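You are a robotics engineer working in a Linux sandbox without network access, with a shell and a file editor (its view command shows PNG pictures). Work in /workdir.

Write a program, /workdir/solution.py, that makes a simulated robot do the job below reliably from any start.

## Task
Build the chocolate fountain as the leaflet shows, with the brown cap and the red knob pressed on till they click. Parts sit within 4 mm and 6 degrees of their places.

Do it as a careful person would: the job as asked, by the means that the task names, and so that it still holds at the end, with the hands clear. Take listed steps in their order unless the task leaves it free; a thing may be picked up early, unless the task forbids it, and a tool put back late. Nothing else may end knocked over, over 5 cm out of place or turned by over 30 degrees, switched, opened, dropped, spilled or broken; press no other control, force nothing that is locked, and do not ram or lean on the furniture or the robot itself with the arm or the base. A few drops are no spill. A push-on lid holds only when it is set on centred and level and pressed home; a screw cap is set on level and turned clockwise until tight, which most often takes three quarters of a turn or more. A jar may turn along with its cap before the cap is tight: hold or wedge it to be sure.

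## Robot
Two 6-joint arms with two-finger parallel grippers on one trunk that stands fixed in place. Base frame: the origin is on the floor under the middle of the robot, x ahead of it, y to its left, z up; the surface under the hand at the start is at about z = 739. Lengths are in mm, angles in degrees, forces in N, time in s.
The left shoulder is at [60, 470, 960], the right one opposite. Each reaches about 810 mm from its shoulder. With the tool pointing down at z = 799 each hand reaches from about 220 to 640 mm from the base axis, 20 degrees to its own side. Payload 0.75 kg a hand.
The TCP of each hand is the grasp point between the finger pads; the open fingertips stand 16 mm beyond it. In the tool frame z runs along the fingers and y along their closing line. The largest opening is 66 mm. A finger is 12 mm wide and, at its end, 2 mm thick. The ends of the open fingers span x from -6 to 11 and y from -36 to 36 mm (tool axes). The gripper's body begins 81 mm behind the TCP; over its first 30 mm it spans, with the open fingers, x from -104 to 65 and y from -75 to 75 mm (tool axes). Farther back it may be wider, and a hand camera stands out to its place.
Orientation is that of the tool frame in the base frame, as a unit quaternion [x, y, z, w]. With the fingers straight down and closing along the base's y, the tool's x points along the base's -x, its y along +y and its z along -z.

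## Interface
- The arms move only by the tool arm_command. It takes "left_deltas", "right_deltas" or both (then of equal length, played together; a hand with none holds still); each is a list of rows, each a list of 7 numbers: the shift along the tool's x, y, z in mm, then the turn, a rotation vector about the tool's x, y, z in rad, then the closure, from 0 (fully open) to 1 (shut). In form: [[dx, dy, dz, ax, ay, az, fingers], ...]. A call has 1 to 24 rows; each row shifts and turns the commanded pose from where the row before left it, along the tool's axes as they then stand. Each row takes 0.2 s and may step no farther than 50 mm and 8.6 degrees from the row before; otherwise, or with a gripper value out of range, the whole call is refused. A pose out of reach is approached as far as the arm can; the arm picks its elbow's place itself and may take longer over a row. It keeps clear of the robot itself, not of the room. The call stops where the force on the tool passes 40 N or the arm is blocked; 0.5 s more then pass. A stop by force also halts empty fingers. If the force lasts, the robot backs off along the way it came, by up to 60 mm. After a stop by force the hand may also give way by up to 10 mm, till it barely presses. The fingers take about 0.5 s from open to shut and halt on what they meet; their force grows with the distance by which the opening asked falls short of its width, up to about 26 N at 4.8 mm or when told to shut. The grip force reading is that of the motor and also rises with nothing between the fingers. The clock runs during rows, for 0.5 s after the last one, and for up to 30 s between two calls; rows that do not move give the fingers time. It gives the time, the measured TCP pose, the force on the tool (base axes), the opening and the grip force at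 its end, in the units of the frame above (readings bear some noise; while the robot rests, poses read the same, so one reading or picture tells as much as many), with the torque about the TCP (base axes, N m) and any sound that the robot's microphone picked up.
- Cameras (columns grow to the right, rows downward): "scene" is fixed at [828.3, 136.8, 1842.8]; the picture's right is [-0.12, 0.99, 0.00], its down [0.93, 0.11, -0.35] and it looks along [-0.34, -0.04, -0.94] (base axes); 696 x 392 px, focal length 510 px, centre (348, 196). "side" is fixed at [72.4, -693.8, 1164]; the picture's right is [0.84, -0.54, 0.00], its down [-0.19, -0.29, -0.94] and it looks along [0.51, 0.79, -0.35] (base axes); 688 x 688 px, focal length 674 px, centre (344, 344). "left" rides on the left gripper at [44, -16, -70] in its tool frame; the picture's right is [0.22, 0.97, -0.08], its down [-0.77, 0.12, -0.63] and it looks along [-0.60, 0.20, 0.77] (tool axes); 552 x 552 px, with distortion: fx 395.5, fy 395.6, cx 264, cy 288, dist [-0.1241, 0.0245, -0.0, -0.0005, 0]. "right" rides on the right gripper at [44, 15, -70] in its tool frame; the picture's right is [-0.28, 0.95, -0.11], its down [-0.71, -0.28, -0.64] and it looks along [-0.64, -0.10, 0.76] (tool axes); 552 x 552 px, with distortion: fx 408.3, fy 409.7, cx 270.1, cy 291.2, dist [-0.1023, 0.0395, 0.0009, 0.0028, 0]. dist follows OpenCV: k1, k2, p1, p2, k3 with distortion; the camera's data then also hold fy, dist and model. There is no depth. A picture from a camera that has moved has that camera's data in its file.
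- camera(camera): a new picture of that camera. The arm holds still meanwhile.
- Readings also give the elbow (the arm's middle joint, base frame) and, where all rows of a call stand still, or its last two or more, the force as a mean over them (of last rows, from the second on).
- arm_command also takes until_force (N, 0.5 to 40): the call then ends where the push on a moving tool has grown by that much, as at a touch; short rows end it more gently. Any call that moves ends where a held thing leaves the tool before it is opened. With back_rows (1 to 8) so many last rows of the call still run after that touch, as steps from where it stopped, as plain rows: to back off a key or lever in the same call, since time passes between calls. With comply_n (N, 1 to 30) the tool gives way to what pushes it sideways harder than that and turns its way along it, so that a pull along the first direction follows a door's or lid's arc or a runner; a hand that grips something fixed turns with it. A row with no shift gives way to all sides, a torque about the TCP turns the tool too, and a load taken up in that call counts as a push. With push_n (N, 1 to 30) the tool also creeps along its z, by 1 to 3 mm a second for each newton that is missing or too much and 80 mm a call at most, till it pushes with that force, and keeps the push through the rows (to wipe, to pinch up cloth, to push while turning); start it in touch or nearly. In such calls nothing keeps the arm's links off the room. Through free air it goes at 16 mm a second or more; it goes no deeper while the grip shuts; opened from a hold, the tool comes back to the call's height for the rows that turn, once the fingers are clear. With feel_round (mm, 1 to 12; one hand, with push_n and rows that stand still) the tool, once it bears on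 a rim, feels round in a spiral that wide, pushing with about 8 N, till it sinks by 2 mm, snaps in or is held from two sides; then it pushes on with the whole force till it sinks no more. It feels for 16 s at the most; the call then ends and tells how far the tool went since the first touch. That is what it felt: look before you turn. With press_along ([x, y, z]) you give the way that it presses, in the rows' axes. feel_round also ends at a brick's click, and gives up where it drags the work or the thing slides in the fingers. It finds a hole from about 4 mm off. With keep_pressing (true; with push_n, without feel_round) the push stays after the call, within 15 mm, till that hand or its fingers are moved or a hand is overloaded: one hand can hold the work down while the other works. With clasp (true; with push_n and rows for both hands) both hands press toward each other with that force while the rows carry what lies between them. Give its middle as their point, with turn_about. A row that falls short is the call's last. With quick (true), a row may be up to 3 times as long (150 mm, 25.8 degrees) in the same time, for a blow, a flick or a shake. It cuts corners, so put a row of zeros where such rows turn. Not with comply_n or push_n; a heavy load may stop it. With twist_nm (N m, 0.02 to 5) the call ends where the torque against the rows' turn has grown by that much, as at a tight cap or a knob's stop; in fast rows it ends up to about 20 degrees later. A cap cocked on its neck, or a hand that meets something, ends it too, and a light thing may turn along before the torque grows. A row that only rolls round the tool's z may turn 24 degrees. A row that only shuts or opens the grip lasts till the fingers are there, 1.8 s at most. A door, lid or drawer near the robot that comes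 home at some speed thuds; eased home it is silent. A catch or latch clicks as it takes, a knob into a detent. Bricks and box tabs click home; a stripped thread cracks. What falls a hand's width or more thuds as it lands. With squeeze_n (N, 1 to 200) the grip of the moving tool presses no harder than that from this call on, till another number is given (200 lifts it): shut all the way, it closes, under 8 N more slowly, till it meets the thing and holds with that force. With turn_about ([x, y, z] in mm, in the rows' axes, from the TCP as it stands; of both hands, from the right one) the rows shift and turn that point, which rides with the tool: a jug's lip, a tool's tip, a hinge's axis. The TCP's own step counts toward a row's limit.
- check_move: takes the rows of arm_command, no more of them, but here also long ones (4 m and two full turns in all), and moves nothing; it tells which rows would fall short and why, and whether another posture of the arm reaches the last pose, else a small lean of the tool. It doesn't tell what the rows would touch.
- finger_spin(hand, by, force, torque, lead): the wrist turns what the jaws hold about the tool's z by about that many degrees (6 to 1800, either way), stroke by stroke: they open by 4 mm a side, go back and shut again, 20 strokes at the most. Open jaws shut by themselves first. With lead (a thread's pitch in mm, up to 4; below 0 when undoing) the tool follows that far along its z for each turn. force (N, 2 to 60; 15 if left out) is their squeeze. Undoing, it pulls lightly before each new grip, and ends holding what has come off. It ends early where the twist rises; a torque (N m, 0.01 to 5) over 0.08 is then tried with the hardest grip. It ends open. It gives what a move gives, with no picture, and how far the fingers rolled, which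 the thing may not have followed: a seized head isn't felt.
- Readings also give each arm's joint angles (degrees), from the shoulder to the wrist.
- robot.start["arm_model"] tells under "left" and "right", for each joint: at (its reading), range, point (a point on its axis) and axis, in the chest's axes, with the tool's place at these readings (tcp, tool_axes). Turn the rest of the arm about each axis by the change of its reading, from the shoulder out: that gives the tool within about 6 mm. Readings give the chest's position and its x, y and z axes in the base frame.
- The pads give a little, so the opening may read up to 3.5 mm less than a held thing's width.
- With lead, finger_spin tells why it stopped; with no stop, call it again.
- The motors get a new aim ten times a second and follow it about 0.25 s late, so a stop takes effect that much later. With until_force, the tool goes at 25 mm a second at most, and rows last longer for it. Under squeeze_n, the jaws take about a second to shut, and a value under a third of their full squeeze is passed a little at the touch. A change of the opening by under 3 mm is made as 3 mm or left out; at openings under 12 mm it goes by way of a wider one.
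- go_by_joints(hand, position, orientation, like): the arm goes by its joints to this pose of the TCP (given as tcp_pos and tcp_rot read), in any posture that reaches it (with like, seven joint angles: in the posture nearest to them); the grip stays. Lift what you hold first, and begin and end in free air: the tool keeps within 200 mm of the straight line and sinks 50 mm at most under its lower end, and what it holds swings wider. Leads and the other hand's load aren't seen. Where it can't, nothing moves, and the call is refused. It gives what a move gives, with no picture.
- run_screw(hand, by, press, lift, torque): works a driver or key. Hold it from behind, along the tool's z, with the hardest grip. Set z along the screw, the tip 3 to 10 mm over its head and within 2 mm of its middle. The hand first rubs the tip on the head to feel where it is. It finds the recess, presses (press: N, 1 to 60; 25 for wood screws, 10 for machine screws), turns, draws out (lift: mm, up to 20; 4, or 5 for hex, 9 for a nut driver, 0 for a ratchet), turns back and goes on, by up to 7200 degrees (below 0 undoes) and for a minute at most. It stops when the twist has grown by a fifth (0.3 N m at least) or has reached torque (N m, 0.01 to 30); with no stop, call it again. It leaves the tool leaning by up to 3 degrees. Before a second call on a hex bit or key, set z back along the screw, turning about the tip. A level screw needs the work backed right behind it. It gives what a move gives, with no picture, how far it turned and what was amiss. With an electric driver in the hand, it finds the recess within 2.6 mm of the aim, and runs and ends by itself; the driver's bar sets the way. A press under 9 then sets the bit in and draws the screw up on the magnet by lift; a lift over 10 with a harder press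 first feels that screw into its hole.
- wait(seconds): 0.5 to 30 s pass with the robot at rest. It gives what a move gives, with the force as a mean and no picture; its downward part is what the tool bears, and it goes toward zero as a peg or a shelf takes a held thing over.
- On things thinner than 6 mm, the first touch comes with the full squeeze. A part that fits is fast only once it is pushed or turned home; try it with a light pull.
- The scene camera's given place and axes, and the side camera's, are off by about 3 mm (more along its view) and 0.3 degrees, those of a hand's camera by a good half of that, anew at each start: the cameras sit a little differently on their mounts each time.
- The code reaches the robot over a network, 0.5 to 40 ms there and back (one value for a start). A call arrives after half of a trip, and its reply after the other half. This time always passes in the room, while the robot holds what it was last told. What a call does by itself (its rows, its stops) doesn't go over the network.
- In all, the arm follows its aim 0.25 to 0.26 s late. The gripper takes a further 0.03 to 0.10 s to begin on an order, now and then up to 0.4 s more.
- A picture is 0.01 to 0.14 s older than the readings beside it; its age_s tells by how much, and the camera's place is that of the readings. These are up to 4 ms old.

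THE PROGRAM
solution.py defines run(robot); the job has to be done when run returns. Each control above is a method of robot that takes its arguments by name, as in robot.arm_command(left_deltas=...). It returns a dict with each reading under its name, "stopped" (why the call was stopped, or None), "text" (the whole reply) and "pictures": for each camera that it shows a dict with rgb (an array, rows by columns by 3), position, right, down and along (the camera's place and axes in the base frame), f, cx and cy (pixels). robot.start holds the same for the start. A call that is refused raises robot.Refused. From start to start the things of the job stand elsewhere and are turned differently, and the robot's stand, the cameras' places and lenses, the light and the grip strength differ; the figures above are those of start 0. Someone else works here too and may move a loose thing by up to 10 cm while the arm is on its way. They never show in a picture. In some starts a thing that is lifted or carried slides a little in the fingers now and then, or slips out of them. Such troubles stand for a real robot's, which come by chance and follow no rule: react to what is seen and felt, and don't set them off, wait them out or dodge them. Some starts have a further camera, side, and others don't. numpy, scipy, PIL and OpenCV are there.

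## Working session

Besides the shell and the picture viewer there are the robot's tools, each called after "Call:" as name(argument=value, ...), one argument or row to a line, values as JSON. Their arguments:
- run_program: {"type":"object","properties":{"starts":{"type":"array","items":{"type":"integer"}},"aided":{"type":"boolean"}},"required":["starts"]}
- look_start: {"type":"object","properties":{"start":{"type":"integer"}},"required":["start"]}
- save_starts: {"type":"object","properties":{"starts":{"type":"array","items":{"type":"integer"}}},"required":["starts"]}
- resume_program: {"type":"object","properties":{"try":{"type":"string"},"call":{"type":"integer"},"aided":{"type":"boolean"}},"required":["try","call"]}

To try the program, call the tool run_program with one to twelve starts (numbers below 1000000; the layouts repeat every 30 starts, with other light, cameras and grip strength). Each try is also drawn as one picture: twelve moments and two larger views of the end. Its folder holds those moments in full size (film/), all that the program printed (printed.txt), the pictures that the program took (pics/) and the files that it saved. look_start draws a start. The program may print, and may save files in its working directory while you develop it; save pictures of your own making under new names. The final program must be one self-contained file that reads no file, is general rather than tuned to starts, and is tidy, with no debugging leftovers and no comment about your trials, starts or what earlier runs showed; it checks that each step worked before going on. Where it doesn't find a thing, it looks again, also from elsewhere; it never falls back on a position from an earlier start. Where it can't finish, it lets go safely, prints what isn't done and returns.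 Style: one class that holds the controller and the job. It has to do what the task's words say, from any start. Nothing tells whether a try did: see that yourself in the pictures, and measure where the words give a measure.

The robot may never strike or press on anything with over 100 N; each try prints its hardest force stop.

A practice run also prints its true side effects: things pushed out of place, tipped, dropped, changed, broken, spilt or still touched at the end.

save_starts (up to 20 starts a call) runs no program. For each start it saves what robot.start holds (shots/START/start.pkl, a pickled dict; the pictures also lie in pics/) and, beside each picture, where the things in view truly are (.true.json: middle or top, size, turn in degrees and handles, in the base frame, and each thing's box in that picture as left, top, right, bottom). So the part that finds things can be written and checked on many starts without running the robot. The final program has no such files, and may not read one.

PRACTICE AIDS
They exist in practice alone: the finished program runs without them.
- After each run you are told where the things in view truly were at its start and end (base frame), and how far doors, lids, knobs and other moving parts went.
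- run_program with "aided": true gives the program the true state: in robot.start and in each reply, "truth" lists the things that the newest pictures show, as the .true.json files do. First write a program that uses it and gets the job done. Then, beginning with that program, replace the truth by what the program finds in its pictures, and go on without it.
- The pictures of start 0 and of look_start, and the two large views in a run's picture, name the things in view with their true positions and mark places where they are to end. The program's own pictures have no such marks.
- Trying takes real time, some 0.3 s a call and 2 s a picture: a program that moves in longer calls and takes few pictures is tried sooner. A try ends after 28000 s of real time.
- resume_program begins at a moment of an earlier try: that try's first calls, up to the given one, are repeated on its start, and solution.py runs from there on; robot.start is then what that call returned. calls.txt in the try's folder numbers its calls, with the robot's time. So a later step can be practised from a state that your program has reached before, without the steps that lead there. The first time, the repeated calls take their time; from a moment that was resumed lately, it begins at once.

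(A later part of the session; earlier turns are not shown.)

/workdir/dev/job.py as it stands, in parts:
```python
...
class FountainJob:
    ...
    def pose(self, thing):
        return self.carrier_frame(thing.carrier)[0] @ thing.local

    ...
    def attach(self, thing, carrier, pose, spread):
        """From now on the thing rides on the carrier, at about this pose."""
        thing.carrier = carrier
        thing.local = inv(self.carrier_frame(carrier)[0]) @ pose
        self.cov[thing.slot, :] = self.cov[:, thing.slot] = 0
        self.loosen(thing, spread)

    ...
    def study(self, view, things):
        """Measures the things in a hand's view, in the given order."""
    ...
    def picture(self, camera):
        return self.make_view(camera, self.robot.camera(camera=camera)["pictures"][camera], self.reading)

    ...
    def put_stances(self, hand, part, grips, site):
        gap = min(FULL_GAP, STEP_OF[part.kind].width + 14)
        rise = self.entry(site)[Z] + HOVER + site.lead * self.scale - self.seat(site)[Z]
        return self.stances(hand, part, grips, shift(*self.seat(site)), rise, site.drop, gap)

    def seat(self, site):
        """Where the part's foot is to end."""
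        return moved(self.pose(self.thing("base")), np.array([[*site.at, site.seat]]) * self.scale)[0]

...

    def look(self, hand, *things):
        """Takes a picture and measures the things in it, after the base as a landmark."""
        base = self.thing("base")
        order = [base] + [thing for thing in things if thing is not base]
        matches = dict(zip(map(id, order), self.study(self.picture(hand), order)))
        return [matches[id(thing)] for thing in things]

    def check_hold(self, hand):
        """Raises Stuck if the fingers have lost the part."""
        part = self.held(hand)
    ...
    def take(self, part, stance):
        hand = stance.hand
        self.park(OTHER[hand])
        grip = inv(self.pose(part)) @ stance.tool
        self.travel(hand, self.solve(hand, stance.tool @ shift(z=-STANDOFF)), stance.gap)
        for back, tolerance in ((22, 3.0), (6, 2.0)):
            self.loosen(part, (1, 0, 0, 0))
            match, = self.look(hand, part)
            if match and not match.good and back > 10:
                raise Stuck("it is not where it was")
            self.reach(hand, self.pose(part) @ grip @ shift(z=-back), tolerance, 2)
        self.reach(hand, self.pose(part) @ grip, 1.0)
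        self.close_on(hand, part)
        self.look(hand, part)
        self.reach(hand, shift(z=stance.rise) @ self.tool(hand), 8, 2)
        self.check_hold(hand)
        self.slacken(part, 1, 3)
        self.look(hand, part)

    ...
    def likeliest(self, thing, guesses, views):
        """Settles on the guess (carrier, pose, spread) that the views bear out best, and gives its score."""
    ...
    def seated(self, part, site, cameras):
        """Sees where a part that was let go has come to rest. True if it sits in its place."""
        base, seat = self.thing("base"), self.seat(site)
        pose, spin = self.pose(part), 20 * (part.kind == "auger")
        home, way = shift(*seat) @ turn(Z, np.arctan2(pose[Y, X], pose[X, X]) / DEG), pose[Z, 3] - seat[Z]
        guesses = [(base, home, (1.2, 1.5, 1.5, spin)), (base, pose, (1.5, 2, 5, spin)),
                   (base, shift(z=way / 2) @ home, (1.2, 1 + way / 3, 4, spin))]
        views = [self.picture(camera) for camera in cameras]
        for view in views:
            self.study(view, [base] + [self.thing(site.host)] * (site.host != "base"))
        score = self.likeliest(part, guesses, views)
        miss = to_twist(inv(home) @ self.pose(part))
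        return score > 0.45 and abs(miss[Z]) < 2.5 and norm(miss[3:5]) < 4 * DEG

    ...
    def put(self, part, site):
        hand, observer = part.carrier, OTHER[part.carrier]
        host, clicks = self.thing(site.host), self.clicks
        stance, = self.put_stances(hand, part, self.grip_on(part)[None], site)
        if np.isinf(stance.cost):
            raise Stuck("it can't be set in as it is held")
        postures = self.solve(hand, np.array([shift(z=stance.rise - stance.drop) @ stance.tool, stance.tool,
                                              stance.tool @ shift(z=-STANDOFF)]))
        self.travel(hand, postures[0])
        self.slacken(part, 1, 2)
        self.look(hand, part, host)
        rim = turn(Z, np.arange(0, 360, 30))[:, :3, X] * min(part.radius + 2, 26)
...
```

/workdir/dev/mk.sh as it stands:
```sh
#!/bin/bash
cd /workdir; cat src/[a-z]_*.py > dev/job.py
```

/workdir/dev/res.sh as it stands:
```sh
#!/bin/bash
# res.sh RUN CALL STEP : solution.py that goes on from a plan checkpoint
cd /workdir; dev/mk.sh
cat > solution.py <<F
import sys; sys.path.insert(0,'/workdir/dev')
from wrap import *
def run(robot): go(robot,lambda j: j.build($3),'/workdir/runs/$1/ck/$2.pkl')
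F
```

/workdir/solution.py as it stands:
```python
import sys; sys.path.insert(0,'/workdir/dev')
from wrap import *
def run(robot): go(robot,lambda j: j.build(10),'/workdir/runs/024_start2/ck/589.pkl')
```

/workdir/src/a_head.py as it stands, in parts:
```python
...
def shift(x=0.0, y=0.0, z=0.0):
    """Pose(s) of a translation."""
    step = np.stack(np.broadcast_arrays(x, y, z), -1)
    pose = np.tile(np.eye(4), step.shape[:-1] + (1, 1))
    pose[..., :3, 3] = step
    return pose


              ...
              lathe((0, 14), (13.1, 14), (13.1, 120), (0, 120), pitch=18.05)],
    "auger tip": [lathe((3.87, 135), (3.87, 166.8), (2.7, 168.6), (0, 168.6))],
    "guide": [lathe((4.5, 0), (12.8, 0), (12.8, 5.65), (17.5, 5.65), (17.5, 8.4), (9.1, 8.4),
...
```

View /workdir/tmp/a.jpg

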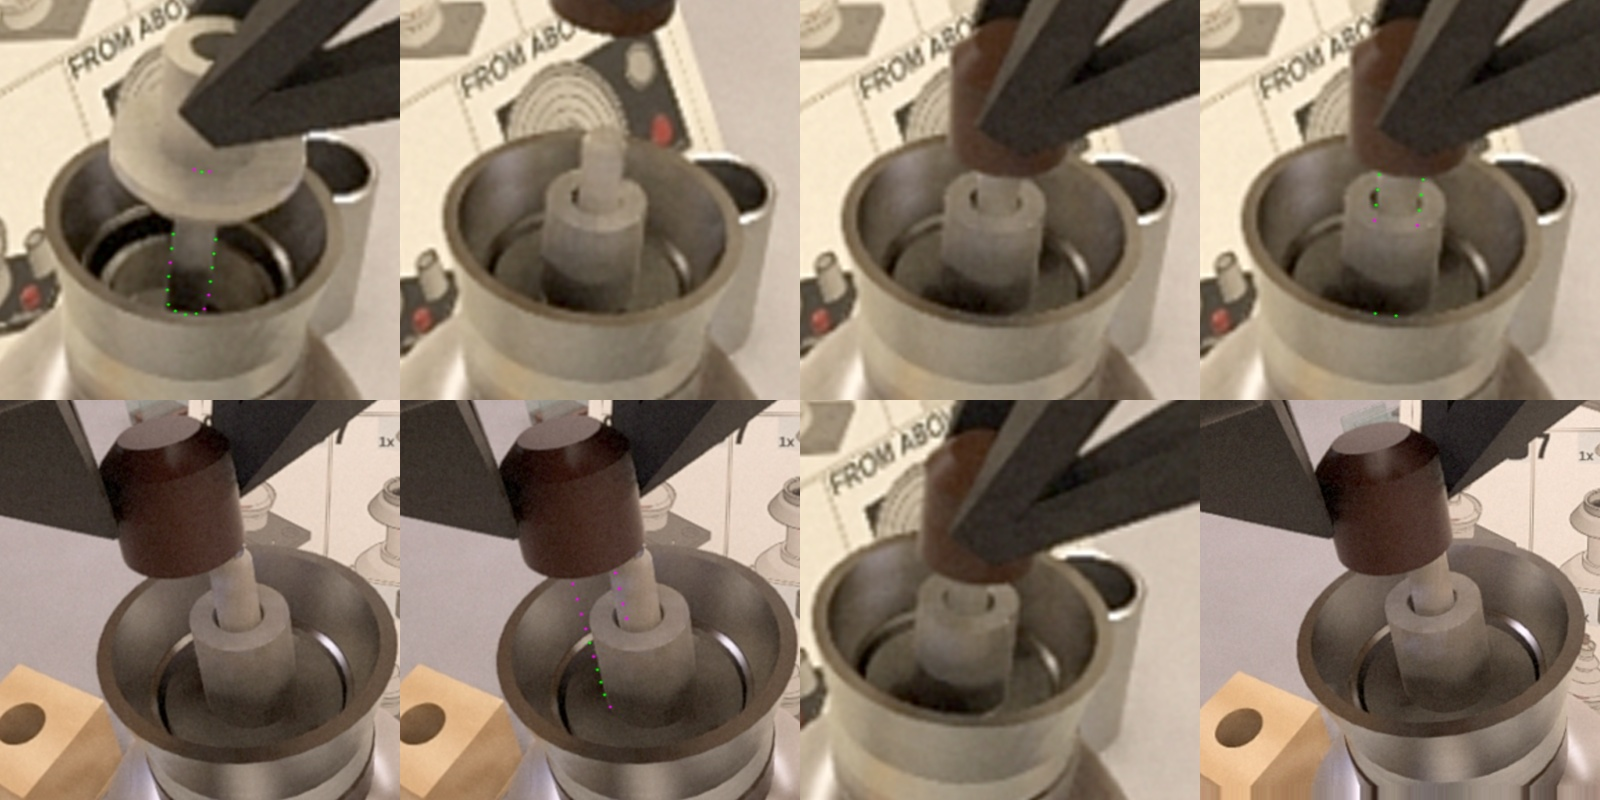

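```bash
cd /workdir; cat > dev/ed.py <<'E'
import glob
def rep(a,b,n=1):
    hit=0
    for f in glob.glob('/workdir/src/*.py'):
        s=open(f).read(); hit+=s.count(a)
    assert hit==n or (n==0 and hit),(hit,a)
    for f in glob.glob('/workdir/src/*.py'):
        s=open(f).read(); open(f,'w').write(s.replace(a,b))
def method(name,new):
    """replaces a method (with its decorator) by the new text"""
    import re
    for f in glob.glob('/workdir/src/*.py'):
        s=open(f).read(); m=re.search(r'(    @\w+\n)?    def %s\(.*?\n(?=\n    def |\n    @|\n    # --|\n\ndef |\Z)'%name,s,re.S)
        if m:
            open(f,'w').write(s[:m.start()]+new.lstrip('\n')+s[m.end()+(not new):]); return
    raise KeyError(name)
E
cd dev; python3 - <<'E'
from ed import *
rep('(3.87, 135)','(3.87, 110)')
method('look','''
    def look(self, hand, *things):
        """Takes a picture and measures the things in it, after what bears them and the base as landmarks."""
        view, order = self.picture(hand), [self.thing("base")]
        for thing in [thing.carrier for thing in things if thing.carrier not in (None, *HANDS)] + list(things):
            order += [thing] * all(thing is not other for other in order)
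        view.matches = {thing.kind: match for thing, match in zip(order, self.study(view, order))}
        return view
''')
rep("match, = self.look(hand, part)","match = self.look(hand, part).matches[part.kind]")
rep('''        views = [self.picture(camera) for camera in cameras]
        for view in views:
            self.study(view, [base] + [self.thing(site.host)] * (site.host != "base"))
        score = self.likeliest(part, guesses, views)''','''        score = self.likeliest(part, guesses, [self.look(camera, self.thing(site.host)) for camera in cameras])''')
rep('''        stance, = self.put_stances(hand, part, self.grip_on''','''        if part.kind == "cap":
            guide = self.thing("guide")
            self.attach(host, guide, shift(*self.pose(guide)[:2, 3], self.seat(STEP_OF["auger"])[Z]), (0.5, 1, 0, 0))
        stance, = self.put_stances(hand, part, self.grip_on''')
E
./res.sh 025_start2 703 12
```

```text
(no output)
```

Call:
resume_program(
  try="025_start2",
  call=703,
  aided=true,
)

```text
start 2: the program ran to its end; ended at 999 s after 157 calls; force stops 1, the hardest at 40 N; side effects: none; picture: runs/026_start2/film.png
truly, at the start (base frame, mm): fountain base middle [463.0, -12.0, 788.0], turned -180.0 degrees; fountain basin middle [417.0, 218.0, 761.0], turned -169.0 degrees; shaft seal middle [278.0, 436.0, 749.0], turned 39.0 degrees; tower tube middle [573.0, 245.0, 809.0], turned 10.0 degrees; long spacer middle [409.0, 426.0, 761.0], turned -147.0 degrees; large tier middle [456.0, -260.0, 758.0], turned -110.0 degrees; short spacer middle [588.0, 442.0, 756.0], turned -38.0 degrees; medium tier middle [391.0, -410.0, 758.0], turned 159.0 degrees; short spacer middle [665.0, 243.0, 756.0], turned -117.0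 degrees; small tier middle [667.0, -382.0, 758.0], turned -42.0 degrees; tower crown middle [690.0, -492.0, 757.0], turned 53.0 degrees; white auger middle [559.0, 159.0, 834.0], turned 103.0 degrees; auger guide middle [290.0, -114.0, 759.0], turned -15.0 degrees; skewer cup middle [597.0, -217.0, 778.0], turned 22.0 degrees; auger cap middle [315.0, 9.0, 754.0], turned -1.0 degrees; switch knob middle [309.0, -172.0, 752.0], turned 27.0 degrees
truly, at the end (base frame, mm): fountain base middle [463.0, -12.0, 788.0], turned -180.0 degrees; fountain basin middle [507.0, -13.0, 822.0], turned 114.0 degrees; shaft seal middle [508.0, -12.0, 814.0], turned -140.0 degrees; tower tube middle [508.0, -12.0, 884.0], turned 14.0 degrees; long spacer middle [509.0, -11.0, 840.0], turned -91.0 degrees; large tier middle [509.0, -12.0, 855.0], turned 168.0 degrees; short spacer middle [507.0, -12.0, 881.0], turned -174.0 degrees; medium tier middle [508.0, -12.0, 891.0], turned 81.0 degrees; short spacer middle [508.0, -13.0, 917.0], turned -115.0 degrees; small tier middle [507.0, -12.0, 929.0], turned -30.0 degrees; tower crown middle [508.0, -12.0, 955.0], turned 81.0 degrees; white auger middle [508.0, -12.0, 903.0], turned 32.0 degrees; auger guide middle [508.0, -12.0, 958.0], turned -149.0 degrees; skewer cup middle [382.0, -45.0, 787.0], turned 47.0 degrees; auger cap middle [508.0, -12.0, 987.0], turned 0.0 degrees; switch knob middle [382.0, 25.0, 777.0], turned -65.0 degrees
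```

```bash
cd /workdir; python3 dev/lg.py 026:2 703 | uniq; grep -A16 PRESS runs/026_start2/log.txt | grep -v look | cut -c1-170 | head -70
```

```text
PUT @703 cap cap #705 r: guide 0.87; cap 0.94; auger 0.67 #707 l: guide 0.82; cap 0.93; auger 0.71 #708 r: guide 0.88; cap 0.92; auger 0.67 (29.6|2.,-4.) (28.0|-0.7,-1.5) (22.8|-0.3,-0.2) (18.7|0.3,0.4) (9.8|0.2,0.5) #713 l: guide 0.78; cap 0.87; auger 0.69 #714 r: guide 0.74; cap 0.88; auger 0.78 (9.8|0.3,0.6) (7.2|0.5,0.6) (7.7|-0.1,0.1) (5.0|-0.7,0.8) #718 l: guide 0.78; cap 0.87; auger 0.78 #719 r: guide 0.74; cap 0.75; auger 0.91 (5.1|-0.7,0.7) (1.0|0.5,0.8) (-6.9|0.5,0.5) #722 l: guide 0.76; cap 0.85; auger - #723 r: guide 0.65; cap 0.86; auger - (-6.8|0.5,0.6) (-8.4|0.6,0.1) (-8.4|-0.2,-0.4) J (-8.5|0.5,1.2) J (-8.3|0.2,-0.2) -> sink False
PRESS @729 right [505.8 -7.1 987.9] [11. -0.3 19.7] <#741 gap 19.6 33.1 heard: snap> #758 l: guide 0.72; auger BAD 0.38 sp2 su16 [0.4 0.1 0.] [0.5 2.2] #759 r: guide 0.55; auger BAD 0.32 sp4 su13 [0.1 -0.2 0.] [1.7 1.2]
[-2.2, 11.5, 12.3, -101.9, 34.7, 0. , 224.6],
[3.9, 12.3, 14.4, -110.7, 87.7, -0. , 261.2],
[-34.7, -101.9, -110.7, 2522.9, -694.8, -0. , -370.3],
[358.5, 34.7, 87.7, -694.8, 7146.3, -0.4, -2261.6],
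[-0. , 0. , -0. , -0. , -0.4, 0. , 0.6],
[-209.8, 224.6, 261.2, -370.3, -2261.6, 0.6, 14656.8]]), pull=array([11.2, -4.6, -3. , 50.6, 80.7, -0. , -61.9]), score=np.float64(0.7236613888084951), surprise=np.float64(0.42260427333733674), share=np.float64(0.26495726495726496), spread=np.float64(0.1076111910148875), good=np.True_), 'auger': namespace(twist=array([0.4, 0.1, 0. , 0. , 0. , -0. , -0.]), information=array([[20.5, 9.5, 7.9, -1537.5, 3340. , 0.1, 1392.2],
[9.5, 14.2, -7.5, -2320.2, 1537.5, 0.1, -1244.3],
[7.9, -7.5, 15.6, 1230.6, 1288.6, 0. , 2671.1],
[-1537.5, -2320.2, 1230.6, 378190.8, -249052.9, -10.1, 204440.1],
[3340. , 1537.5, 1288.6, -249052.9, 544158.7, 17.7, 228343.7],
[0.1, 0.1, 0. , -10.1, 17.7, 0. , 5.4],
[1392.2, -1244.3, 2671.1, 204440.1, 228343.7, 5.4, 457617.5]]), pull=array([127.1, 44.4, 65.3, -7121.8, 20663.2, 0.7, 11485.4]), score=np.float64(0.38185102505277474), surprise=np.float64(16.020070072323758), share=np.float64(0.4339622641509434), spread=np.float64(2.3221828446474126), good=np.False_)}, camera=right reading={'stopped': None, 'text': "t: 881.2\nleft_tcp_pos: [434.1, 91.1, 1107.1]\nleft_tcp_rot: [0.468, 0.84, -0.142, 0.236]\nleft_force: [-4.7, 4.2, -2.8]\nleft_wrist_torque: [-0.03, 0.05, 0.06]\nleft_finger_gap: 66.1\nleft_grip_force: 0.1\nleft_joint angles: [41.8, 14.7, 0.0, 67.3, 10.4, 67.7, -17.9]\nleft_elbow: [160.1, 381.0, 1235.0]\nright_tcp_pos: [483.8, -40.1, 1014.3]\nright_tcp_rot: [-0.385, 0.876, 0.094, 0.277]\nright_force: [1.8, 0.3, -2.1]\nright_wrist_torque: [0.03, -0.08, 0.03]\nright_finger_gap: 35.0\nright_grip_force: 0.1\nright_joint angles: [46.1, 27.9, 0.0, 65.5, -2.6, 52.8, -0.4]\nright_elbow: [193.9, -331.1, 1196.9]\nright joints allow a turn about the tool's z of: [170.0, -170.0]\nchest position: [0.1, 0.1, 960.0]\nchest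 axes: [[1.0, 0.0, 0.0], [0.0, 1.0, 0.0], [0.0, 0.0, 1.0]]", 't': 881.2, 'left_tcp_pos': [434.1, 91.1, 1107.1], 'left_tcp_rot': [0.468, 0.84, -0.142, 0.236], 'left_force': [-4.7, 4.2, -2.8], 'left_wrist_torque': [-0.03, 0.05, 0.06], 'left_finger_gap': 66.1, 'left_grip_force': 0.1, 'left_joint angles': [41.8, 14.7, 0.0, 67.3, 10.4, 67.7, -17.9], 'left_elbow': [160.1, 381.0, 1235.0], 'right_tcp_pos': [483.8, -40.1, 1014.3], 'right_tcp_rot': [-0.385, 0.876, 0.094, 0.277], 'right_force': [1.8, 0.3, -2.1], 'right_wrist_torque': [0.03, -0.08, 0.03], 'right_finger_gap': 35.0, 'right_grip_force': 0.1, 'right_joint angles': [46.1, 27.9, 0.0, 65.5, -2.6, 52.8, -0.4], 'right_elbow': [193.9, -331.1, 1196.9], "right joints allow a turn about the tool's z of": [170.0, -170.0], 'chest position': [0.1, 0.1, 960.0], 'chest axes': [[1.0, 0.0, 0.0], [0.0, 1.0, 0.0], [0.0, 0.0, 1.0]], 'truth': [{'name': 'fountain base', 'centre': [463.0, -12.0, 788.0], 'size': [234.0, 144.0, 88.0], 'yaw': -180.0, 'tilt': 0, 'foot_top_z': [744.0, 832.0]}, {'name': 'fountain basin', 'centre': [507.0, -13.0, 822.0], 'size': [160.0, 165.0, 33.0], 'yaw': 114.0, 'tilt': 0, 'foot_top_z': [806.0, 838.0]}, {'name': 'tower tube', 'centre': [508.0, -12.0, 884.0], 'size': [49.0, 52.0, 130.0], 'yaw': 14.0, 'tilt': 0, 'foot_top_z': [819.0, 949.0]}, {'name': 'long spacer', 'centre': [509.0, -11.0, 840.0], 'size': [45.0, 47.0, 33.0], 'yaw': -91.0, 'tilt': 0, 'foot_top_z': [824.0, 856.0]}, {'name': 'large tier', 'centre': [509.0, -12.0, 855.0], 'size': [120.0, 126.0, 28.0], 'yaw': 168.0, 'tilt': 0, 'foot_top_z': [841.0, 869.0]}, {'name': 'medium tier', 'centre': [508.0, -12.0, 891.0], 'size': [96.0, 101.0, 28.0], 'yaw': 81.0, 'tilt': 0, 'foot_top_z': [877.0, 905.0]}, {'name': 'short spacer', 'centre': [508.0, -13.0, 917.0],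 'size': [45.0, 47.0, 24.0], 'yaw': -114.0, 'tilt': 0, 'foot_top_z': [905.0, 929.0]}, {'name': 'small tier', 'centre': [507.0, -12.0, 929.0], 'size': [75.0, 78.0, 28.0], 'yaw': -30.0, 'tilt': 1, 'foot_top_z': [914.0, 943.0]}, {'name': 'tower crown', 'centre': [507.0, -13.0, 955.0], 'size': [53.0, 55.0, 25.0], 'yaw': 82.0, 'tilt': 1, 'foot_top_z': [942.0, 968.0]}, {'name': 'white auger', 'centre': [508.0, -12.0, 903.0], 'size': [26.0, 26.0, 167.0], 'yaw': 32.0, 'tilt': 0, 'foot_top_z': [819.0, 986.0]}, {'name': 'auger guide', 'centre': [508.0, -12.0, 958.0], 'size': [33.0, 35.0, 29.0], 'yaw': -149.0, 'tilt': 0, 'foot_top_z': [943.0, 972.0]}, {'name': 'skewer cup', 'centre': [597.0, -217.0, 778.0], 'size': [40.0, 40.0, 67.0], 'yaw': 22.0, 'tilt': 0, 'foot_top_z': [744.0, 811.0]}, {'name': 'auger cap', 'centre': [508.0, -12.0, 987.0], 'size': [21.0, 21.0, 20.0], 'yaw': 0.0, 'tilt': 0, 'foot_top_z': [977.0, 997.0]}, {'name': 'switch knob', 'centre': [309.0, -172.0, 752.0], 'size': [30.0, 30.0, 16.0], 'yaw': 27.0, 'tilt': 0, 'foot_top_z': [744.0, 761.0]}, {'name': 'leaflet', 'centre': [740.0, -92.0, 879.0], 'size': [425.0, 195.0, 268.0], 'yaw': -89.0, 'tilt': 0, 'foot_top_z': [744.0, 1013.0]}, {'name': 'auger holder', 'centre': [559.0, 159.0, 773.0], 'size': [67.0, 67.0, 57.0], 'yaw': -92.0, 'tilt': 0, 'foot_top_z': [744.0, 802.0]}], 'pictures': {}} grain=1.52 matches={'base': None, 'guide': namespace(twist=array([-0.2, -0.7, 0.1, -0. , 0. , 0. , -0.]), information=array([[12.9, 21.5, -12.3, -397.4, 198.6, 0.3, -152.],
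[21.5, 90.5, -6.4, -1252.6, 397.4, 1.2, 454.4],
[-12.3, -6.4, 16.5, 184.5, -157.4, -0. , 432.9],
[-397.4, -1252.6, 184.5, 28807.3, -9670.6, -24.5, -7483.],
[198.6, 397.4, -157.4, -9670.6, 6754.3, 5.1, 189.3],
[0.3, 1.2, -0. , -24.5, 5.1, 0. , 11.5],
[-152. , 454.4, 432.9, -7483. , 189.3, 11.5, 22004.3]]), pull=array([-20.4, -74.3, 9.5, 871. , -175.3, -1. , -224.3]), score=np.float64(0.5455732151650277), surprise=np.float64(4.82492311261421), share=np.float64(0.25471698113207547), spread=np.float64(1.0255948839346007), good=np.True_), 'auger': namespace(twist=array([0.1, -0.2, 0. , 0. , 0. , -0. , -0.]), information=array([[25.5, -36.3, 4. , 5902. , 4148.3, -0.1, 779.7],
[-36.3, 71.9, 16.1, -11708.6, -5902. , 0.2, 2585.3],
[4. , 16.1, 24.2, -2641.1, 643.8, 0. , 4129.6],
[5902. , -11708.6, -2641.1, 1907580.8, 960752.8, -30.7, -424340.9],
[4148.3, -5902. , 643.8, 960752.8, 675458.5, -17.3, 126174.3],
[-0.1, 0.2, 0. , -30.7, -17.3, 0. , 2.8],
[779.7, 2585.3, 4129.6, -424340.9, 126174.3, 2.8, 706689.6]]), pull=array([273.4, -492.1, -68.1, 80162.5, 44516.7, -1.3, -10437.5]), score=np.float64(0.31953654216049), surprise=np.float64(13.074783660769771), share=np.float64(0.4339622641509434), spread=np.float64(4.220780184612641), good=np.False_)}) -> likeliest 0.81 -> seated True
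TRUE cap [-0.5 -0. 234.9] tilt 0 yaw 0 est [-0.3 -0.4 233.7] tilt 0.9
TAKE @759 cup hand=right cost=0.00 drop=0.00 heading=30 rise=35 gap=66.00 tilt=15 #762 r: cup 0.62 #765 r: cup 0.64 #771 r: cup 0.72 #774 r: cup 0.73
TRUE cup [216.4 -173.9 35.9] tilt 0 yaw 22 est [218.3 -170.5 35.4] tilt 0.1
PUT @774 cup cup #776 r: cup 0.81 #778 l: cup 0.76 #779 r: cup 0.81 (28.8|-0.6,0.6) (24.6|0.4,-1.3) (19.0|-0.7,-0.6) (13.9|-0.7,-0.9) #783 l: cup 0.77 #784 r: cup 0.73 (13.9|-0.8,-0.9) (13.9|-1.6,-2.1) (10.4|-0.2,0.4) (8.9|-0.8,-0.1) (7.3|-1.5,-1.4) (3.0|1.3,1.5) #790 l: cup 0.77 #791 r: cup 0.75 (3.1|1.2,1.5) (0.2|0.,0.2) (0.6|-1.,-1.1) (-2.9|-0.1,-0.6) (-6.1|0.6,0.2) #796 l: cup 0.77 #797 r: cup 0.83 (-5.9|0.9,0.5) (-11.9|0.9,1.4) #802 l:  #803 r: 
[4.7, 28.7, 15.4, -1207. , -417.9, 751.3, -761.8],
[-17.9, 15.4, 25.5, -795.2, -1684.8, 317.4, -1303.9],
[100.5, -1207. , -795.2, 99371.2, 20213.2, -2402.9, 68489.1],
[1994.9, -417.9, -1684.8, 20213.2, 223087. , -62763.6, 166299.3],
[406. , 751.3, 317.4, -2402.9, -62763.6, 216220.4, 27333.3],
[2258.7, -761.8, -1303.9, 68489.1, 166299.3, 27333.3, 377772.1]]), pull=array([-0.9, 0.2, 0.6, 22.5, -24. , 31.4, -126.9]), score=np.float64(0.6760122607243472), surprise=np.float64(0.010873023566133573), share=np.float64(0.6325581395348837), spread=np.float64(0.1426850799800775), good=np.True_)}, camera=right reading={'stopped': None, 'text': "t: 928.1\nleft_tcp_pos: [273.1, 103.2, 929.6]\nleft_tcp_rot: [0.469, 0.839, -0.143, 0.238]\nleft_force: [-2.2, 2.3, -0.3]\nleft_wrist_torque: [0.05, 0.07, 0.01]\nleft_finger_gap: 66.1\nleft_grip_force: 0.1\nleft_joint angles: [59.8, 0.9, 0.0, 121.4, 0.4, 25.5, 1.0]\nleft_elbow: [91.8, 414.1, 1258.7]\nright_tcp_pos: [377.6, -59.1, 858.9]\nright_tcp_rot: [-0.476, 0.874, 0.026, 0.099]\nright_force: [3.3, 4.8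, -0.6]\nright_wrist_torque: [0.02, -0.04, 0.04]\nright_finger_gap: 54.2\nright_grip_force: 0.1\nright_joint angles: [53.0, 31.8, 0.0, 83.8, -2.4, 53.0, -2.9]\nright_elbow: [185.1, -303.0, 1184.1]\nright joints allow a turn about the tool's z of: [170.0, -170.0]\nchest position: [0.1, 0.1, 960.0]\nchest axes: [[1.0, 0.0, 0.0], [0.0, 1.0, 0.0], [0.0, 0.0, 1.0]]", 't': 928.1, 'left_tcp_pos': [273.1, 103.2, 929.6], 'left_tcp_rot': [0.469, 0.839, -0.143, 0.238], 'left_force': [-2.2, 2.3, -0.3], 'left_wrist_torque': [0.05, 0.07, 0.01], 'left_finger_gap': 66.1, 'left_grip_force': 0.1, 'left_joint angles': [59.8, 0.9, 0.0, 121.4, 0.4, 25.5, 1.0], 'left_elbow': [91.8, 414.1, 1258.7], 'right_tcp_pos': [377.6, -59.1, 858.9], 'right_tcp_rot': [-0.476, 0.874, 0.026, 0.099], 'right_force': [3.3, 4.8, -0.6], 'right_wrist_torque': [0.02, -0.04, 0.04], 'right_finger_gap': 54.2, 'right_grip_force': 0.1, 'right_joint angles': [53.0, 31.8, 0.0, 83.8, -2.4, 53.0, -2.9], 'right_elbow': [185.1, -303.0, 1184.1], "right joints allow a turn about the tool's z of": [170.0, -170.0], 'chest position': [0.1, 0.1, 960.0], 'chest axes': [[1.0, 0.0, 0.0], [0.0, 1.0, 0.0], [0.0, 0.0, 1.0]], 'truth': [{'name': 'fountain base', 'centre': [463.0, -12.0, 788.0], 'size': [234.0, 144.0, 88.0], 'yaw': -180.0, 'tilt': 0, 'foot_top_z': [744.0, 832.0]}, {'name': 'fountain basin', 'centre': [507.0, -13.0, 822.0], 'size': [160.0, 165.0, 33.0], 'yaw': 114.0, 'tilt': 0, 'foot_top_z': [806.0, 838.0]}, {'name': 'shaft seal', 'centre': [508.0, -12.0, 814.0], 'size': [46.0, 48.0, 10.0], 'yaw': -140.0, 'tilt': 0, 'foot_top_z': [809.0, 819.0]}, {'name': 'tower tube', 'centre': [508.0, -12.0, 884.0], 'size': [49.0, 52.0, 130.0], 'yaw': 14.0, 'tilt': 0, 'foot_top_z': [819.0, 949.0]}, {'name': 'long spacer', 'centre': [509.0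, -11.0, 840.0], 'size': [45.0, 47.0, 33.0], 'yaw': -91.0, 'tilt': 0, 'foot_top_z': [824.0, 856.0]}, {'name': 'large tier', 'centre': [509.0, -12.0, 855.0], 'size': [120.0, 126.0, 28.0], 'yaw': 168.0, 'tilt': 0, 'foot_top_z': [841.0, 869.0]}, {'name': 'medium tier', 'centre': [508.0, -12.0, 891.0], 'size': [96.0, 101.0, 28.0], 'yaw': 81.0, 'tilt': 0, 'foot_top_z': [877.0, 905.0]}, {'name': 'short spacer', 'centre': [508.0, -13.0, 917.0], 'size': [45.0, 47.0, 24.0], 'yaw': -114.0, 'tilt': 0, 'foot_top_z': [905.0, 929.0]}, {'name': 'small tier', 'centre': [507.0, -12.0, 929.0], 'size': [75.0, 78.0, 28.0], 'yaw': -30.0, 'tilt': 1, 'foot_top_z': [914.0, 943.0]}, {'name': 'tower crown', 'centre': [507.0, -13.0, 955.0], 'size': [53.0, 55.0, 25.0], 'yaw': 82.0, 'tilt': 1, 'foot_top_z': [942.0, 968.0]}, {'name': 'white auger', 'centre': [508.0, -12.0, 903.0], 'size': [26.0, 26.0, 167.0], 'yaw': 32.0, 'tilt': 0, 'foot_top_z': [819.0, 986.0]}, {'name': 'auger guide', 'centre': [508.0, -12.0, 958.0], 'size': [33.0, 35.0, 29.0], 'yaw': -149.0, 'tilt': 0, 'foot_top_z': [943.0, 972.0]}, {'name': 'skewer cup', 'centre': [382.0, -46.0, 787.0], 'size': [40.0, 40.0, 67.0], 'yaw': 47.0, 'tilt': 0, 'foot_top_z': [754.0, 821.0]}, {'name': 'auger cap', 'centre': [508.0, -12.0, 987.0], 'size': [21.0, 21.0, 20.0], 'yaw': 0.0, 'tilt': 0, 'foot_top_z': [977.0, 997.0]}, {'name': 'switch knob', 'centre': [309.0, -172.0, 752.0], 'size': [30.0, 30.0, 16.0], 'yaw': 27.0, 'tilt': 0, 'foot_top_z': [744.0, 761.0]}, {'name': 'auger holder', 'centre': [559.0, 159.0, 773.0], 'size': [67.0, 67.0, 57.0], 'yaw': -92.0, 'tilt': 0, 'foot_top_z': [744.0, 802.0]}], 'pictures': {}} grain=1.37 matches={'base': namespace(twist=array([0. , 0.1, -0.2, 0. , -0. , 0. , -0.]), information=array([[75.4, -2.1, -18.5, -144.5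, 2601.8, -69.5, 7024.8],
[-2.1, 85.8, -12.4, -1655.2, 327.2, 2974.4, 4639.3],
[-18.5, -12.4, 16.6, 202.5, -1052.6, -182.8, -665.6],
[-144.5, -1655.2, 202.5, 75605.6, -13936.7, -33925.8, -121456.2],
[2601.8, 327.2, -1052.6, -13936.7, 122107.5, 21145.4, 202338.4],
[-69.5, 2974.4, -182.8, -33925.8, 21145.4, 385576.5, 204532.8],
[7024.8, 4639.3, -665.6, -121456.2, 202338.4, 204532.8, 1239679.6]]), pull=array([7.7, 15.9, -10.3, -225. , 662.7, 625.1, 577.5]), score=np.float64(0.7349914565174565), surprise=np.float64(1.2593096187626707), share=np.float64(0.45260663507109006), spread=np.float64(0.560936285666779), good=np.True_)}) -> likeliest 0.80 -> seated True
TRUE cup [-0.3 -1.5 9.7] tilt 0 yaw 11 est [-0.8 -0.4 9.6] tilt 0.1
TAKE @803 knob hand=right cost=0.26 drop=0.00 heading=90 rise=35 gap=56.60 tilt=23 #806 r: knob 0.81 #809 r: knob 0.79 #814 r: knob 0.87 #816 r: knob 0.89
TRUE knob [-69.9 -201.9 33.1] tilt 1 yaw 28 est [-67.2 -201.9 33.1] tilt 1.8
PUT @816 knob knob #819 r: knob 0.79 #821 l: knob 0.85 #822 r: knob 0.74 (27.2|-2.,-1.8) (24.6|-2.1,-1.3) (21.6|-0.1,-1.) (17.7|0.1,-1.9) (12.6|0.6,-0.2) #827 l: knob 0.84 #828 r: knob 0.61 (12.5|0.7,-0.3) (10.4|0.8,-0.5) (6.4|1.1,0.3) #831 l: knob 0.89 #832 r: knob 0.69 (6.4|1.1,0.2) (0.5|0.3,2.3) (-0.7|-0.7,-0.6) (-0.8|-0.7,-0.9 F8) (-0.9|-0.7,-0.8 F9) J (-1.3|-0.2,-0.9 F5) J (-5.3|0.8,0.1) #841 l: knob 0.89 #842 r: knob 0.75 (-5.3|0.7,0.1) (-6.3|0.3,-0.)
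PRESS @843 right [380.5 32.1 778.6] [7.6 -0.1 19.8] <#853 gap 29.4 33.2 stopped in row 3 (right hand): the force on the tool passed its limit at 40 N (the readings are from after the> <#854 gap 29.4 32.7 stops so far: 1, the hardest at 40 N> <#855 gap 29.4 32.1 stops so far: 1, the hardest at 40 N> <#856 gap 44.1 0.2 stops so far: 1, the hardest at 40 N> <#857 gap 44.4 0.1 stops so far: 1, the hardest at 40 N> <#858 gap 44.4 0.0 stops so far: 1, the hardest at 40 N> #859 l:  #860 r: 
[-6.7, 37.6, 36.8, -3006.7, -481. , 139.7, -1464.5],
[0.1, 36.8, 42.5, -3065.3, -814.4, 37.6, -187.2],
[443.4, -3006.7, -3065.3, 302198.1, 8846.4, 17685.9, 93339.7],
[-41.6, -481. , -814.4, 8846.4, 144509.2, -100500.8, -47388.9],
[93.3, 139.7, 37.6, 17685.9, -100500.8, 136881.5, -25009.4],
[1496.2, -1464.5, -187.2, 93339.7, -47388.9, -25009.4, 293811.4]]), pull=array([10.8, -3.3, -1.2, 386.1, -0.6, 29.4, 490.4]), score=np.float64(0.6620800275742923), surprise=np.float64(0.8724270046146467), share=np.float64(0.44974874371859297), spread=np.float64(0.1890564271255423), good=np.True_)}, camera=right reading={'stopped': None, 'text': "t: 998.5\nleft_tcp_pos: [435.2, 138.4, 895.1]\nleft_tcp_rot: [0.825, 0.5, -0.22, 0.143]\nleft_force: [-0.8, 1.1, 0.0]\nleft_wrist_torque: [0.04, -0.03, 0.09]\nleft_finger_gap: 66.1\nleft_grip_force: 0.0\nleft_joint angles: [29.8, 31.4, 0.0, 81.7, 32.9, 68.1, -100.7]\nleft_elbow: [240.1, 367.2, 1185.0]\nright_tcp_pos: [364.2, 23.1, 840.1]\nright_tcp_rot: [0.04, 0.972, -0.039, 0.227]\nright_force: [3.5, 8.9, -2.3]\nright_wrist_torque: [-0.05, 0.08, -0.05]\nright_finger_gap: 44.4\nright_grip_force: 0.0\nright_joint angles: [67.0, 50.3, 0.0, 56.6, -27.8, 70.2, 80.6]\nright_elbow: [164.9, -221.9, 1106.0]\nright joints allow a turn about the tool's z of: [90.0, -250.0]\nchest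 position: [0.1, 0.1, 960.0]\nchest axes: [[1.0, 0.0, 0.0], [0.0, 1.0, 0.0], [0.0, 0.0, 1.0]]\nstops so far: 1, the hardest at 40 N", 't': 998.5, 'left_tcp_pos': [435.2, 138.4, 895.1], 'left_tcp_rot': [0.825, 0.5, -0.22, 0.143], 'left_force': [-0.8, 1.1, 0.0], 'left_wrist_torque': [0.04, -0.03, 0.09], 'left_finger_gap': 66.1, 'left_grip_force': 0.0, 'left_joint angles': [29.8, 31.4, 0.0, 81.7, 32.9, 68.1, -100.7], 'left_elbow': [240.1, 367.2, 1185.0], 'right_tcp_pos': [364.2, 23.1, 840.1], 'right_tcp_rot': [0.04, 0.972, -0.039, 0.227], 'right_force': [3.5, 8.9, -2.3], 'right_wrist_torque': [-0.05, 0.08, -0.05], 'right_finger_gap': 44.4, 'right_grip_force': 0.0, 'right_joint angles': [67.0, 50.3, 0.0, 56.6, -27.8, 70.2, 80.6], 'right_elbow': [164.9, -221.9, 1106.0], "right joints allow a turn about the tool's z of": [90.0, -250.0], 'chest position': [0.1, 0.1, 960.0], 'chest axes': [[1.0, 0.0, 0.0], [0.0, 1.0, 0.0], [0.0, 0.0, 1.0]], 'stops so far': '1, the hardest at 40 N', 'truth': [{'name': 'fountain base', 'centre': [463.0, -12.0, 788.0], 'size': [234.0, 144.0, 88.0], 'yaw': -180.0, 'tilt': 0, 'foot_top_z': [744.0, 832.0]}, {'name': 'fountain basin', 'centre': [507.0, -13.0, 822.0], 'size': [160.0, 165.0, 33.0], 'yaw': 114.0, 'tilt': 0, 'foot_top_z': [806.0, 838.0]}, {'name': 'shaft seal', 'centre': [508.0, -12.0, 814.0], 'size': [46.0, 48.0, 10.0], 'yaw': -140.0, 'tilt': 0, 'foot_top_z': [809.0, 819.0]}, {'name': 'tower tube', 'centre': [508.0, -12.0, 884.0], 'size': [49.0, 52.0, 130.0], 'yaw': 14.0, 'tilt': 0, 'foot_top_z': [819.0, 949.0]}, {'name': 'long spacer', 'centre': [509.0, -11.0, 840.0], 'size': [45.0, 47.0, 33.0], 'yaw': -91.0, 'tilt': 0, 'foot_top_z': [824.0, 856.0]}, {'name': 'large tier', 'centre': [509.0, -12.0, 855.0], 'size': [120.0, 126.0, 28.0], 'yaw':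 168.0, 'tilt': 0, 'foot_top_z': [841.0, 869.0]}, {'name': 'short spacer', 'centre': [507.0, -12.0, 881.0], 'size': [45.0, 47.0, 24.0], 'yaw': -174.0, 'tilt': 0, 'foot_top_z': [869.0, 893.0]}, {'name': 'medium tier', 'centre': [508.0, -12.0, 891.0], 'size': [96.0, 101.0, 28.0], 'yaw': 81.0, 'tilt': 0, 'foot_top_z': [877.0, 905.0]}, {'name': 'short spacer', 'centre': [508.0, -13.0, 917.0], 'size': [45.0, 47.0, 24.0], 'yaw': -115.0, 'tilt': 0, 'foot_top_z': [905.0, 929.0]}, {'name': 'small tier', 'centre': [507.0, -12.0, 929.0], 'size': [75.0, 78.0, 28.0], 'yaw': -30.0, 'tilt': 1, 'foot_top_z': [914.0, 943.0]}, {'name': 'tower crown', 'centre': [508.0, -12.0, 955.0], 'size': [53.0, 55.0, 25.0], 'yaw': 81.0, 'tilt': 1, 'foot_top_z': [942.0, 968.0]}, {'name': 'white auger', 'centre': [508.0, -12.0, 903.0], 'size': [26.0, 26.0, 167.0], 'yaw': 32.0, 'tilt': 0, 'foot_top_z': [819.0, 986.0]}, {'name': 'auger guide', 'centre': [508.0, -12.0, 958.0], 'size': [33.0, 35.0, 29.0], 'yaw': -149.0, 'tilt': 0, 'foot_top_z': [943.0, 972.0]}, {'name': 'skewer cup', 'centre': [382.0, -45.0, 787.0], 'size': [40.0, 40.0, 67.0], 'yaw': 47.0, 'tilt': 0, 'foot_top_z': [754.0, 821.0]}, {'name': 'auger cap', 'centre': [508.0, -12.0, 987.0], 'size': [21.0, 21.0, 20.0], 'yaw': 0.0, 'tilt': 0, 'foot_top_z': [977.0, 997.0]}, {'name': 'switch knob', 'centre': [382.0, 25.0, 777.0], 'size': [30.0, 30.0, 16.0], 'yaw': -65.0, 'tilt': 0, 'foot_top_z': [769.0, 785.0]}], 'pictures': {}} grain=1.61 matches={'base': namespace(twist=array([0.2, 0. , -0.2, -0. , -0. , -0. , -0.]), information=array([[81.6, 6.6, -48.8, 156.7, 5615.7, 661.1, 6916.8],
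[6.6, 49.6, 5.4, -1485.9, 61.6, 2494.5, -1308.4],
[-48.8, 5.4, 50.4, -523.4, -3735.2, -218.3, -1795.6],
[156.7, -1485.9, -523.4, 122651.5, 13844.3, 21278.4, 50245.4],
[5615.7, 61.6, -3735.2, 13844.3, 439436.5, 26445.4, 448984.2],
[661.1, 2494.5, -218.3, 21278.4, 26445.4, 340588.7, -76894.1],
[6916.8, -1308.4, -1795.6, 50245.4, 448984.2, -76894.1, 1032458.6]]), pull=array([24. , 2.4, -18.1, -13.9, 1589.9, 91.2, 1485.2]), score=np.float64(0.6525105973076646), surprise=np.float64(0.7667630577796645), share=np.float64(0.38522427440633245), spread=np.float64(0.7446344593683087), good=np.True_)}) -> likeliest 0.79 -> seated True
TRUE knob [-0.3 -1.2 25.1] tilt 0 yaw 7 est [-0.5 0.5 24.5] tilt 0.4
END calls 860 t 998.5
  PRESS @729 right [505.8  -7.1 987.9] [11.  -0.3 19.7]
   #730 t851 r 2r [507.6 -14.8 995.8] F [3.3 3.5 3.3] gap 19.6 33.1   
   #731 t852 r 2r [507.6 -14.7 995.8] F [3.8 5.  3.4] gap 19.6 32.7   
   #732 t853 r 2r [507.4 -14.7 995.7] F [5.5 4.5 6.2] gap 19.6 32.7   
   #733 t854 r 2r [507.4 -14.7 995.7] F [4.5 4.3 6.6] gap 19.6 33.3   
   #734 t855 r 2r [507.5 -14.7 995.6] F [3.8 4.1 7.3] gap 19.6 32.9   
   #735 t856 r 2r [506.  -14.2 995.3] F [3.  3.6 7.9] gap 19.6 33.0   
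   #736 t856 r 2r [506.3 -13.7 995.2] F [2.9 3.9 9.6] gap 19.6 32.8   
   #737 t858 r 3r [507.3 -14.7 994.9] F [ 3.6  4.  11. ] gap 19.6 32.8   
   #738 t859 r 3r [506.6 -14.6 994.7] F [ 3.2  2.4 11.8] gap 19.6 32.9   
   #739 t860 r 3r [506.6 -14.3 994.5] F [ 2.3  3.2 13. ] gap 19.6 33.2   
   #740 t861 r 3r [506.6 -14.2 994.2] F [ 2.6  2.3 14.8] gap 19.6 32.6   
   #741 t862 r 4r [508.4 -13.6 993.7] F [-3.  -3.5 16.6] gap 19.6 33.1   heard: snap
   #742 t864 r 3r [508.4 -14.4 993.7] F [-4.1 -2.9 18.5] gap 19.6 33.1   
   #743 t865 r 3r [508.3 -14.7 993.7] F [-2.2 -2.6 19.6] gap 19.6 33.4   
   #744 t866 r 3r [508.5 -14.2 993.6] F [-0.5 -0.4 22.4] gap 19.6 33.4   
   #745 t867 r 3r [508.1 -14.4 993.5] F [-2.6 -1.6 24.6] gap 19.6 33.4   
--
  PRESS @843 right [380.5  32.1 778.6] [ 7.6 -0.1 19.8]
   #844 t982 r 2r [386.8  24.8 793.5] F [ -4.  -10.8   3.6] gap 29.4 33.5   
   #845 t983 r 2r [386.8  24.7 793.5] F [-1.5 -3.2  5.9] gap 29.4 33.6   
   #846 t984 r 2r [387.   24.7 793.2] F [-1.2  0.4 10. ] gap 29.4 33.1   
   #847 t985 r 3r [387.   24.7 793.2] F [-3.9 -3.2 14.7] gap 29.4 32.8   
   #848 t986 r 3r [387.2  24.8 793.2] F [ -8.4 -11.9  17.1] gap 29.4 32.9   
   #849 t988 r 3r [387.3  24.6 792.6] F [ -8.5 -11.2  21.1] gap 29.4 32.7   
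   #850 t989 r 3r [387.8  24.7 791.4] F [ -7.3 -10.7  22.4] gap 29.4 33.1   
   #851 t990 r 3r [388.2  24.5 789.2] F [ -8.2 -11.   24.7] gap 29.4 32.6   
   #852 t991 r 3r [388.4  24.5 789.2] F [-12.6 -22.5  28.2] gap 29.4 32.8   
   #853 t992 r 3r [388.2  24.4 789.3] F [-1.8 -2.5  4.2] gap 29.4 33.2  stopped in row 3 (right hand): the force on the tool passed its limit at 40 N (the readings are fr
   #854 t993 r 3r [387.4  23.6 789.5] F [ 6.4 11.6  0. ] gap 29.4 32.7   stops so far: 1, the hardest at 40 N
   #855 t994 r 3r [387.4  23.6 789.5] F [3.6 9.1 2.4] gap 29.4 32.1   stops so far: 1, the hardest at 40 N
   #856 t996 r 2r [387.1  21.1 789.1] F [2.3 7.  4.5] gap 44.1 0.2   stops so far: 1, the hardest at 40 N
  REACH @856 right [359.1  32.5 835.1] 10 2
   #857 t998 r 7r [364.3  19.1 831. ] F [ 4.1  8.7 -2.2] gap 44.4 0.1   stops so far: 1, the hardest at 40 N
   #858 t998 r 2r [364.2  23.1 840.1] F [ 3.5  8.9 -2.3] gap 44.4 0.0   stops so far: 1, the hardest at 40 N
```

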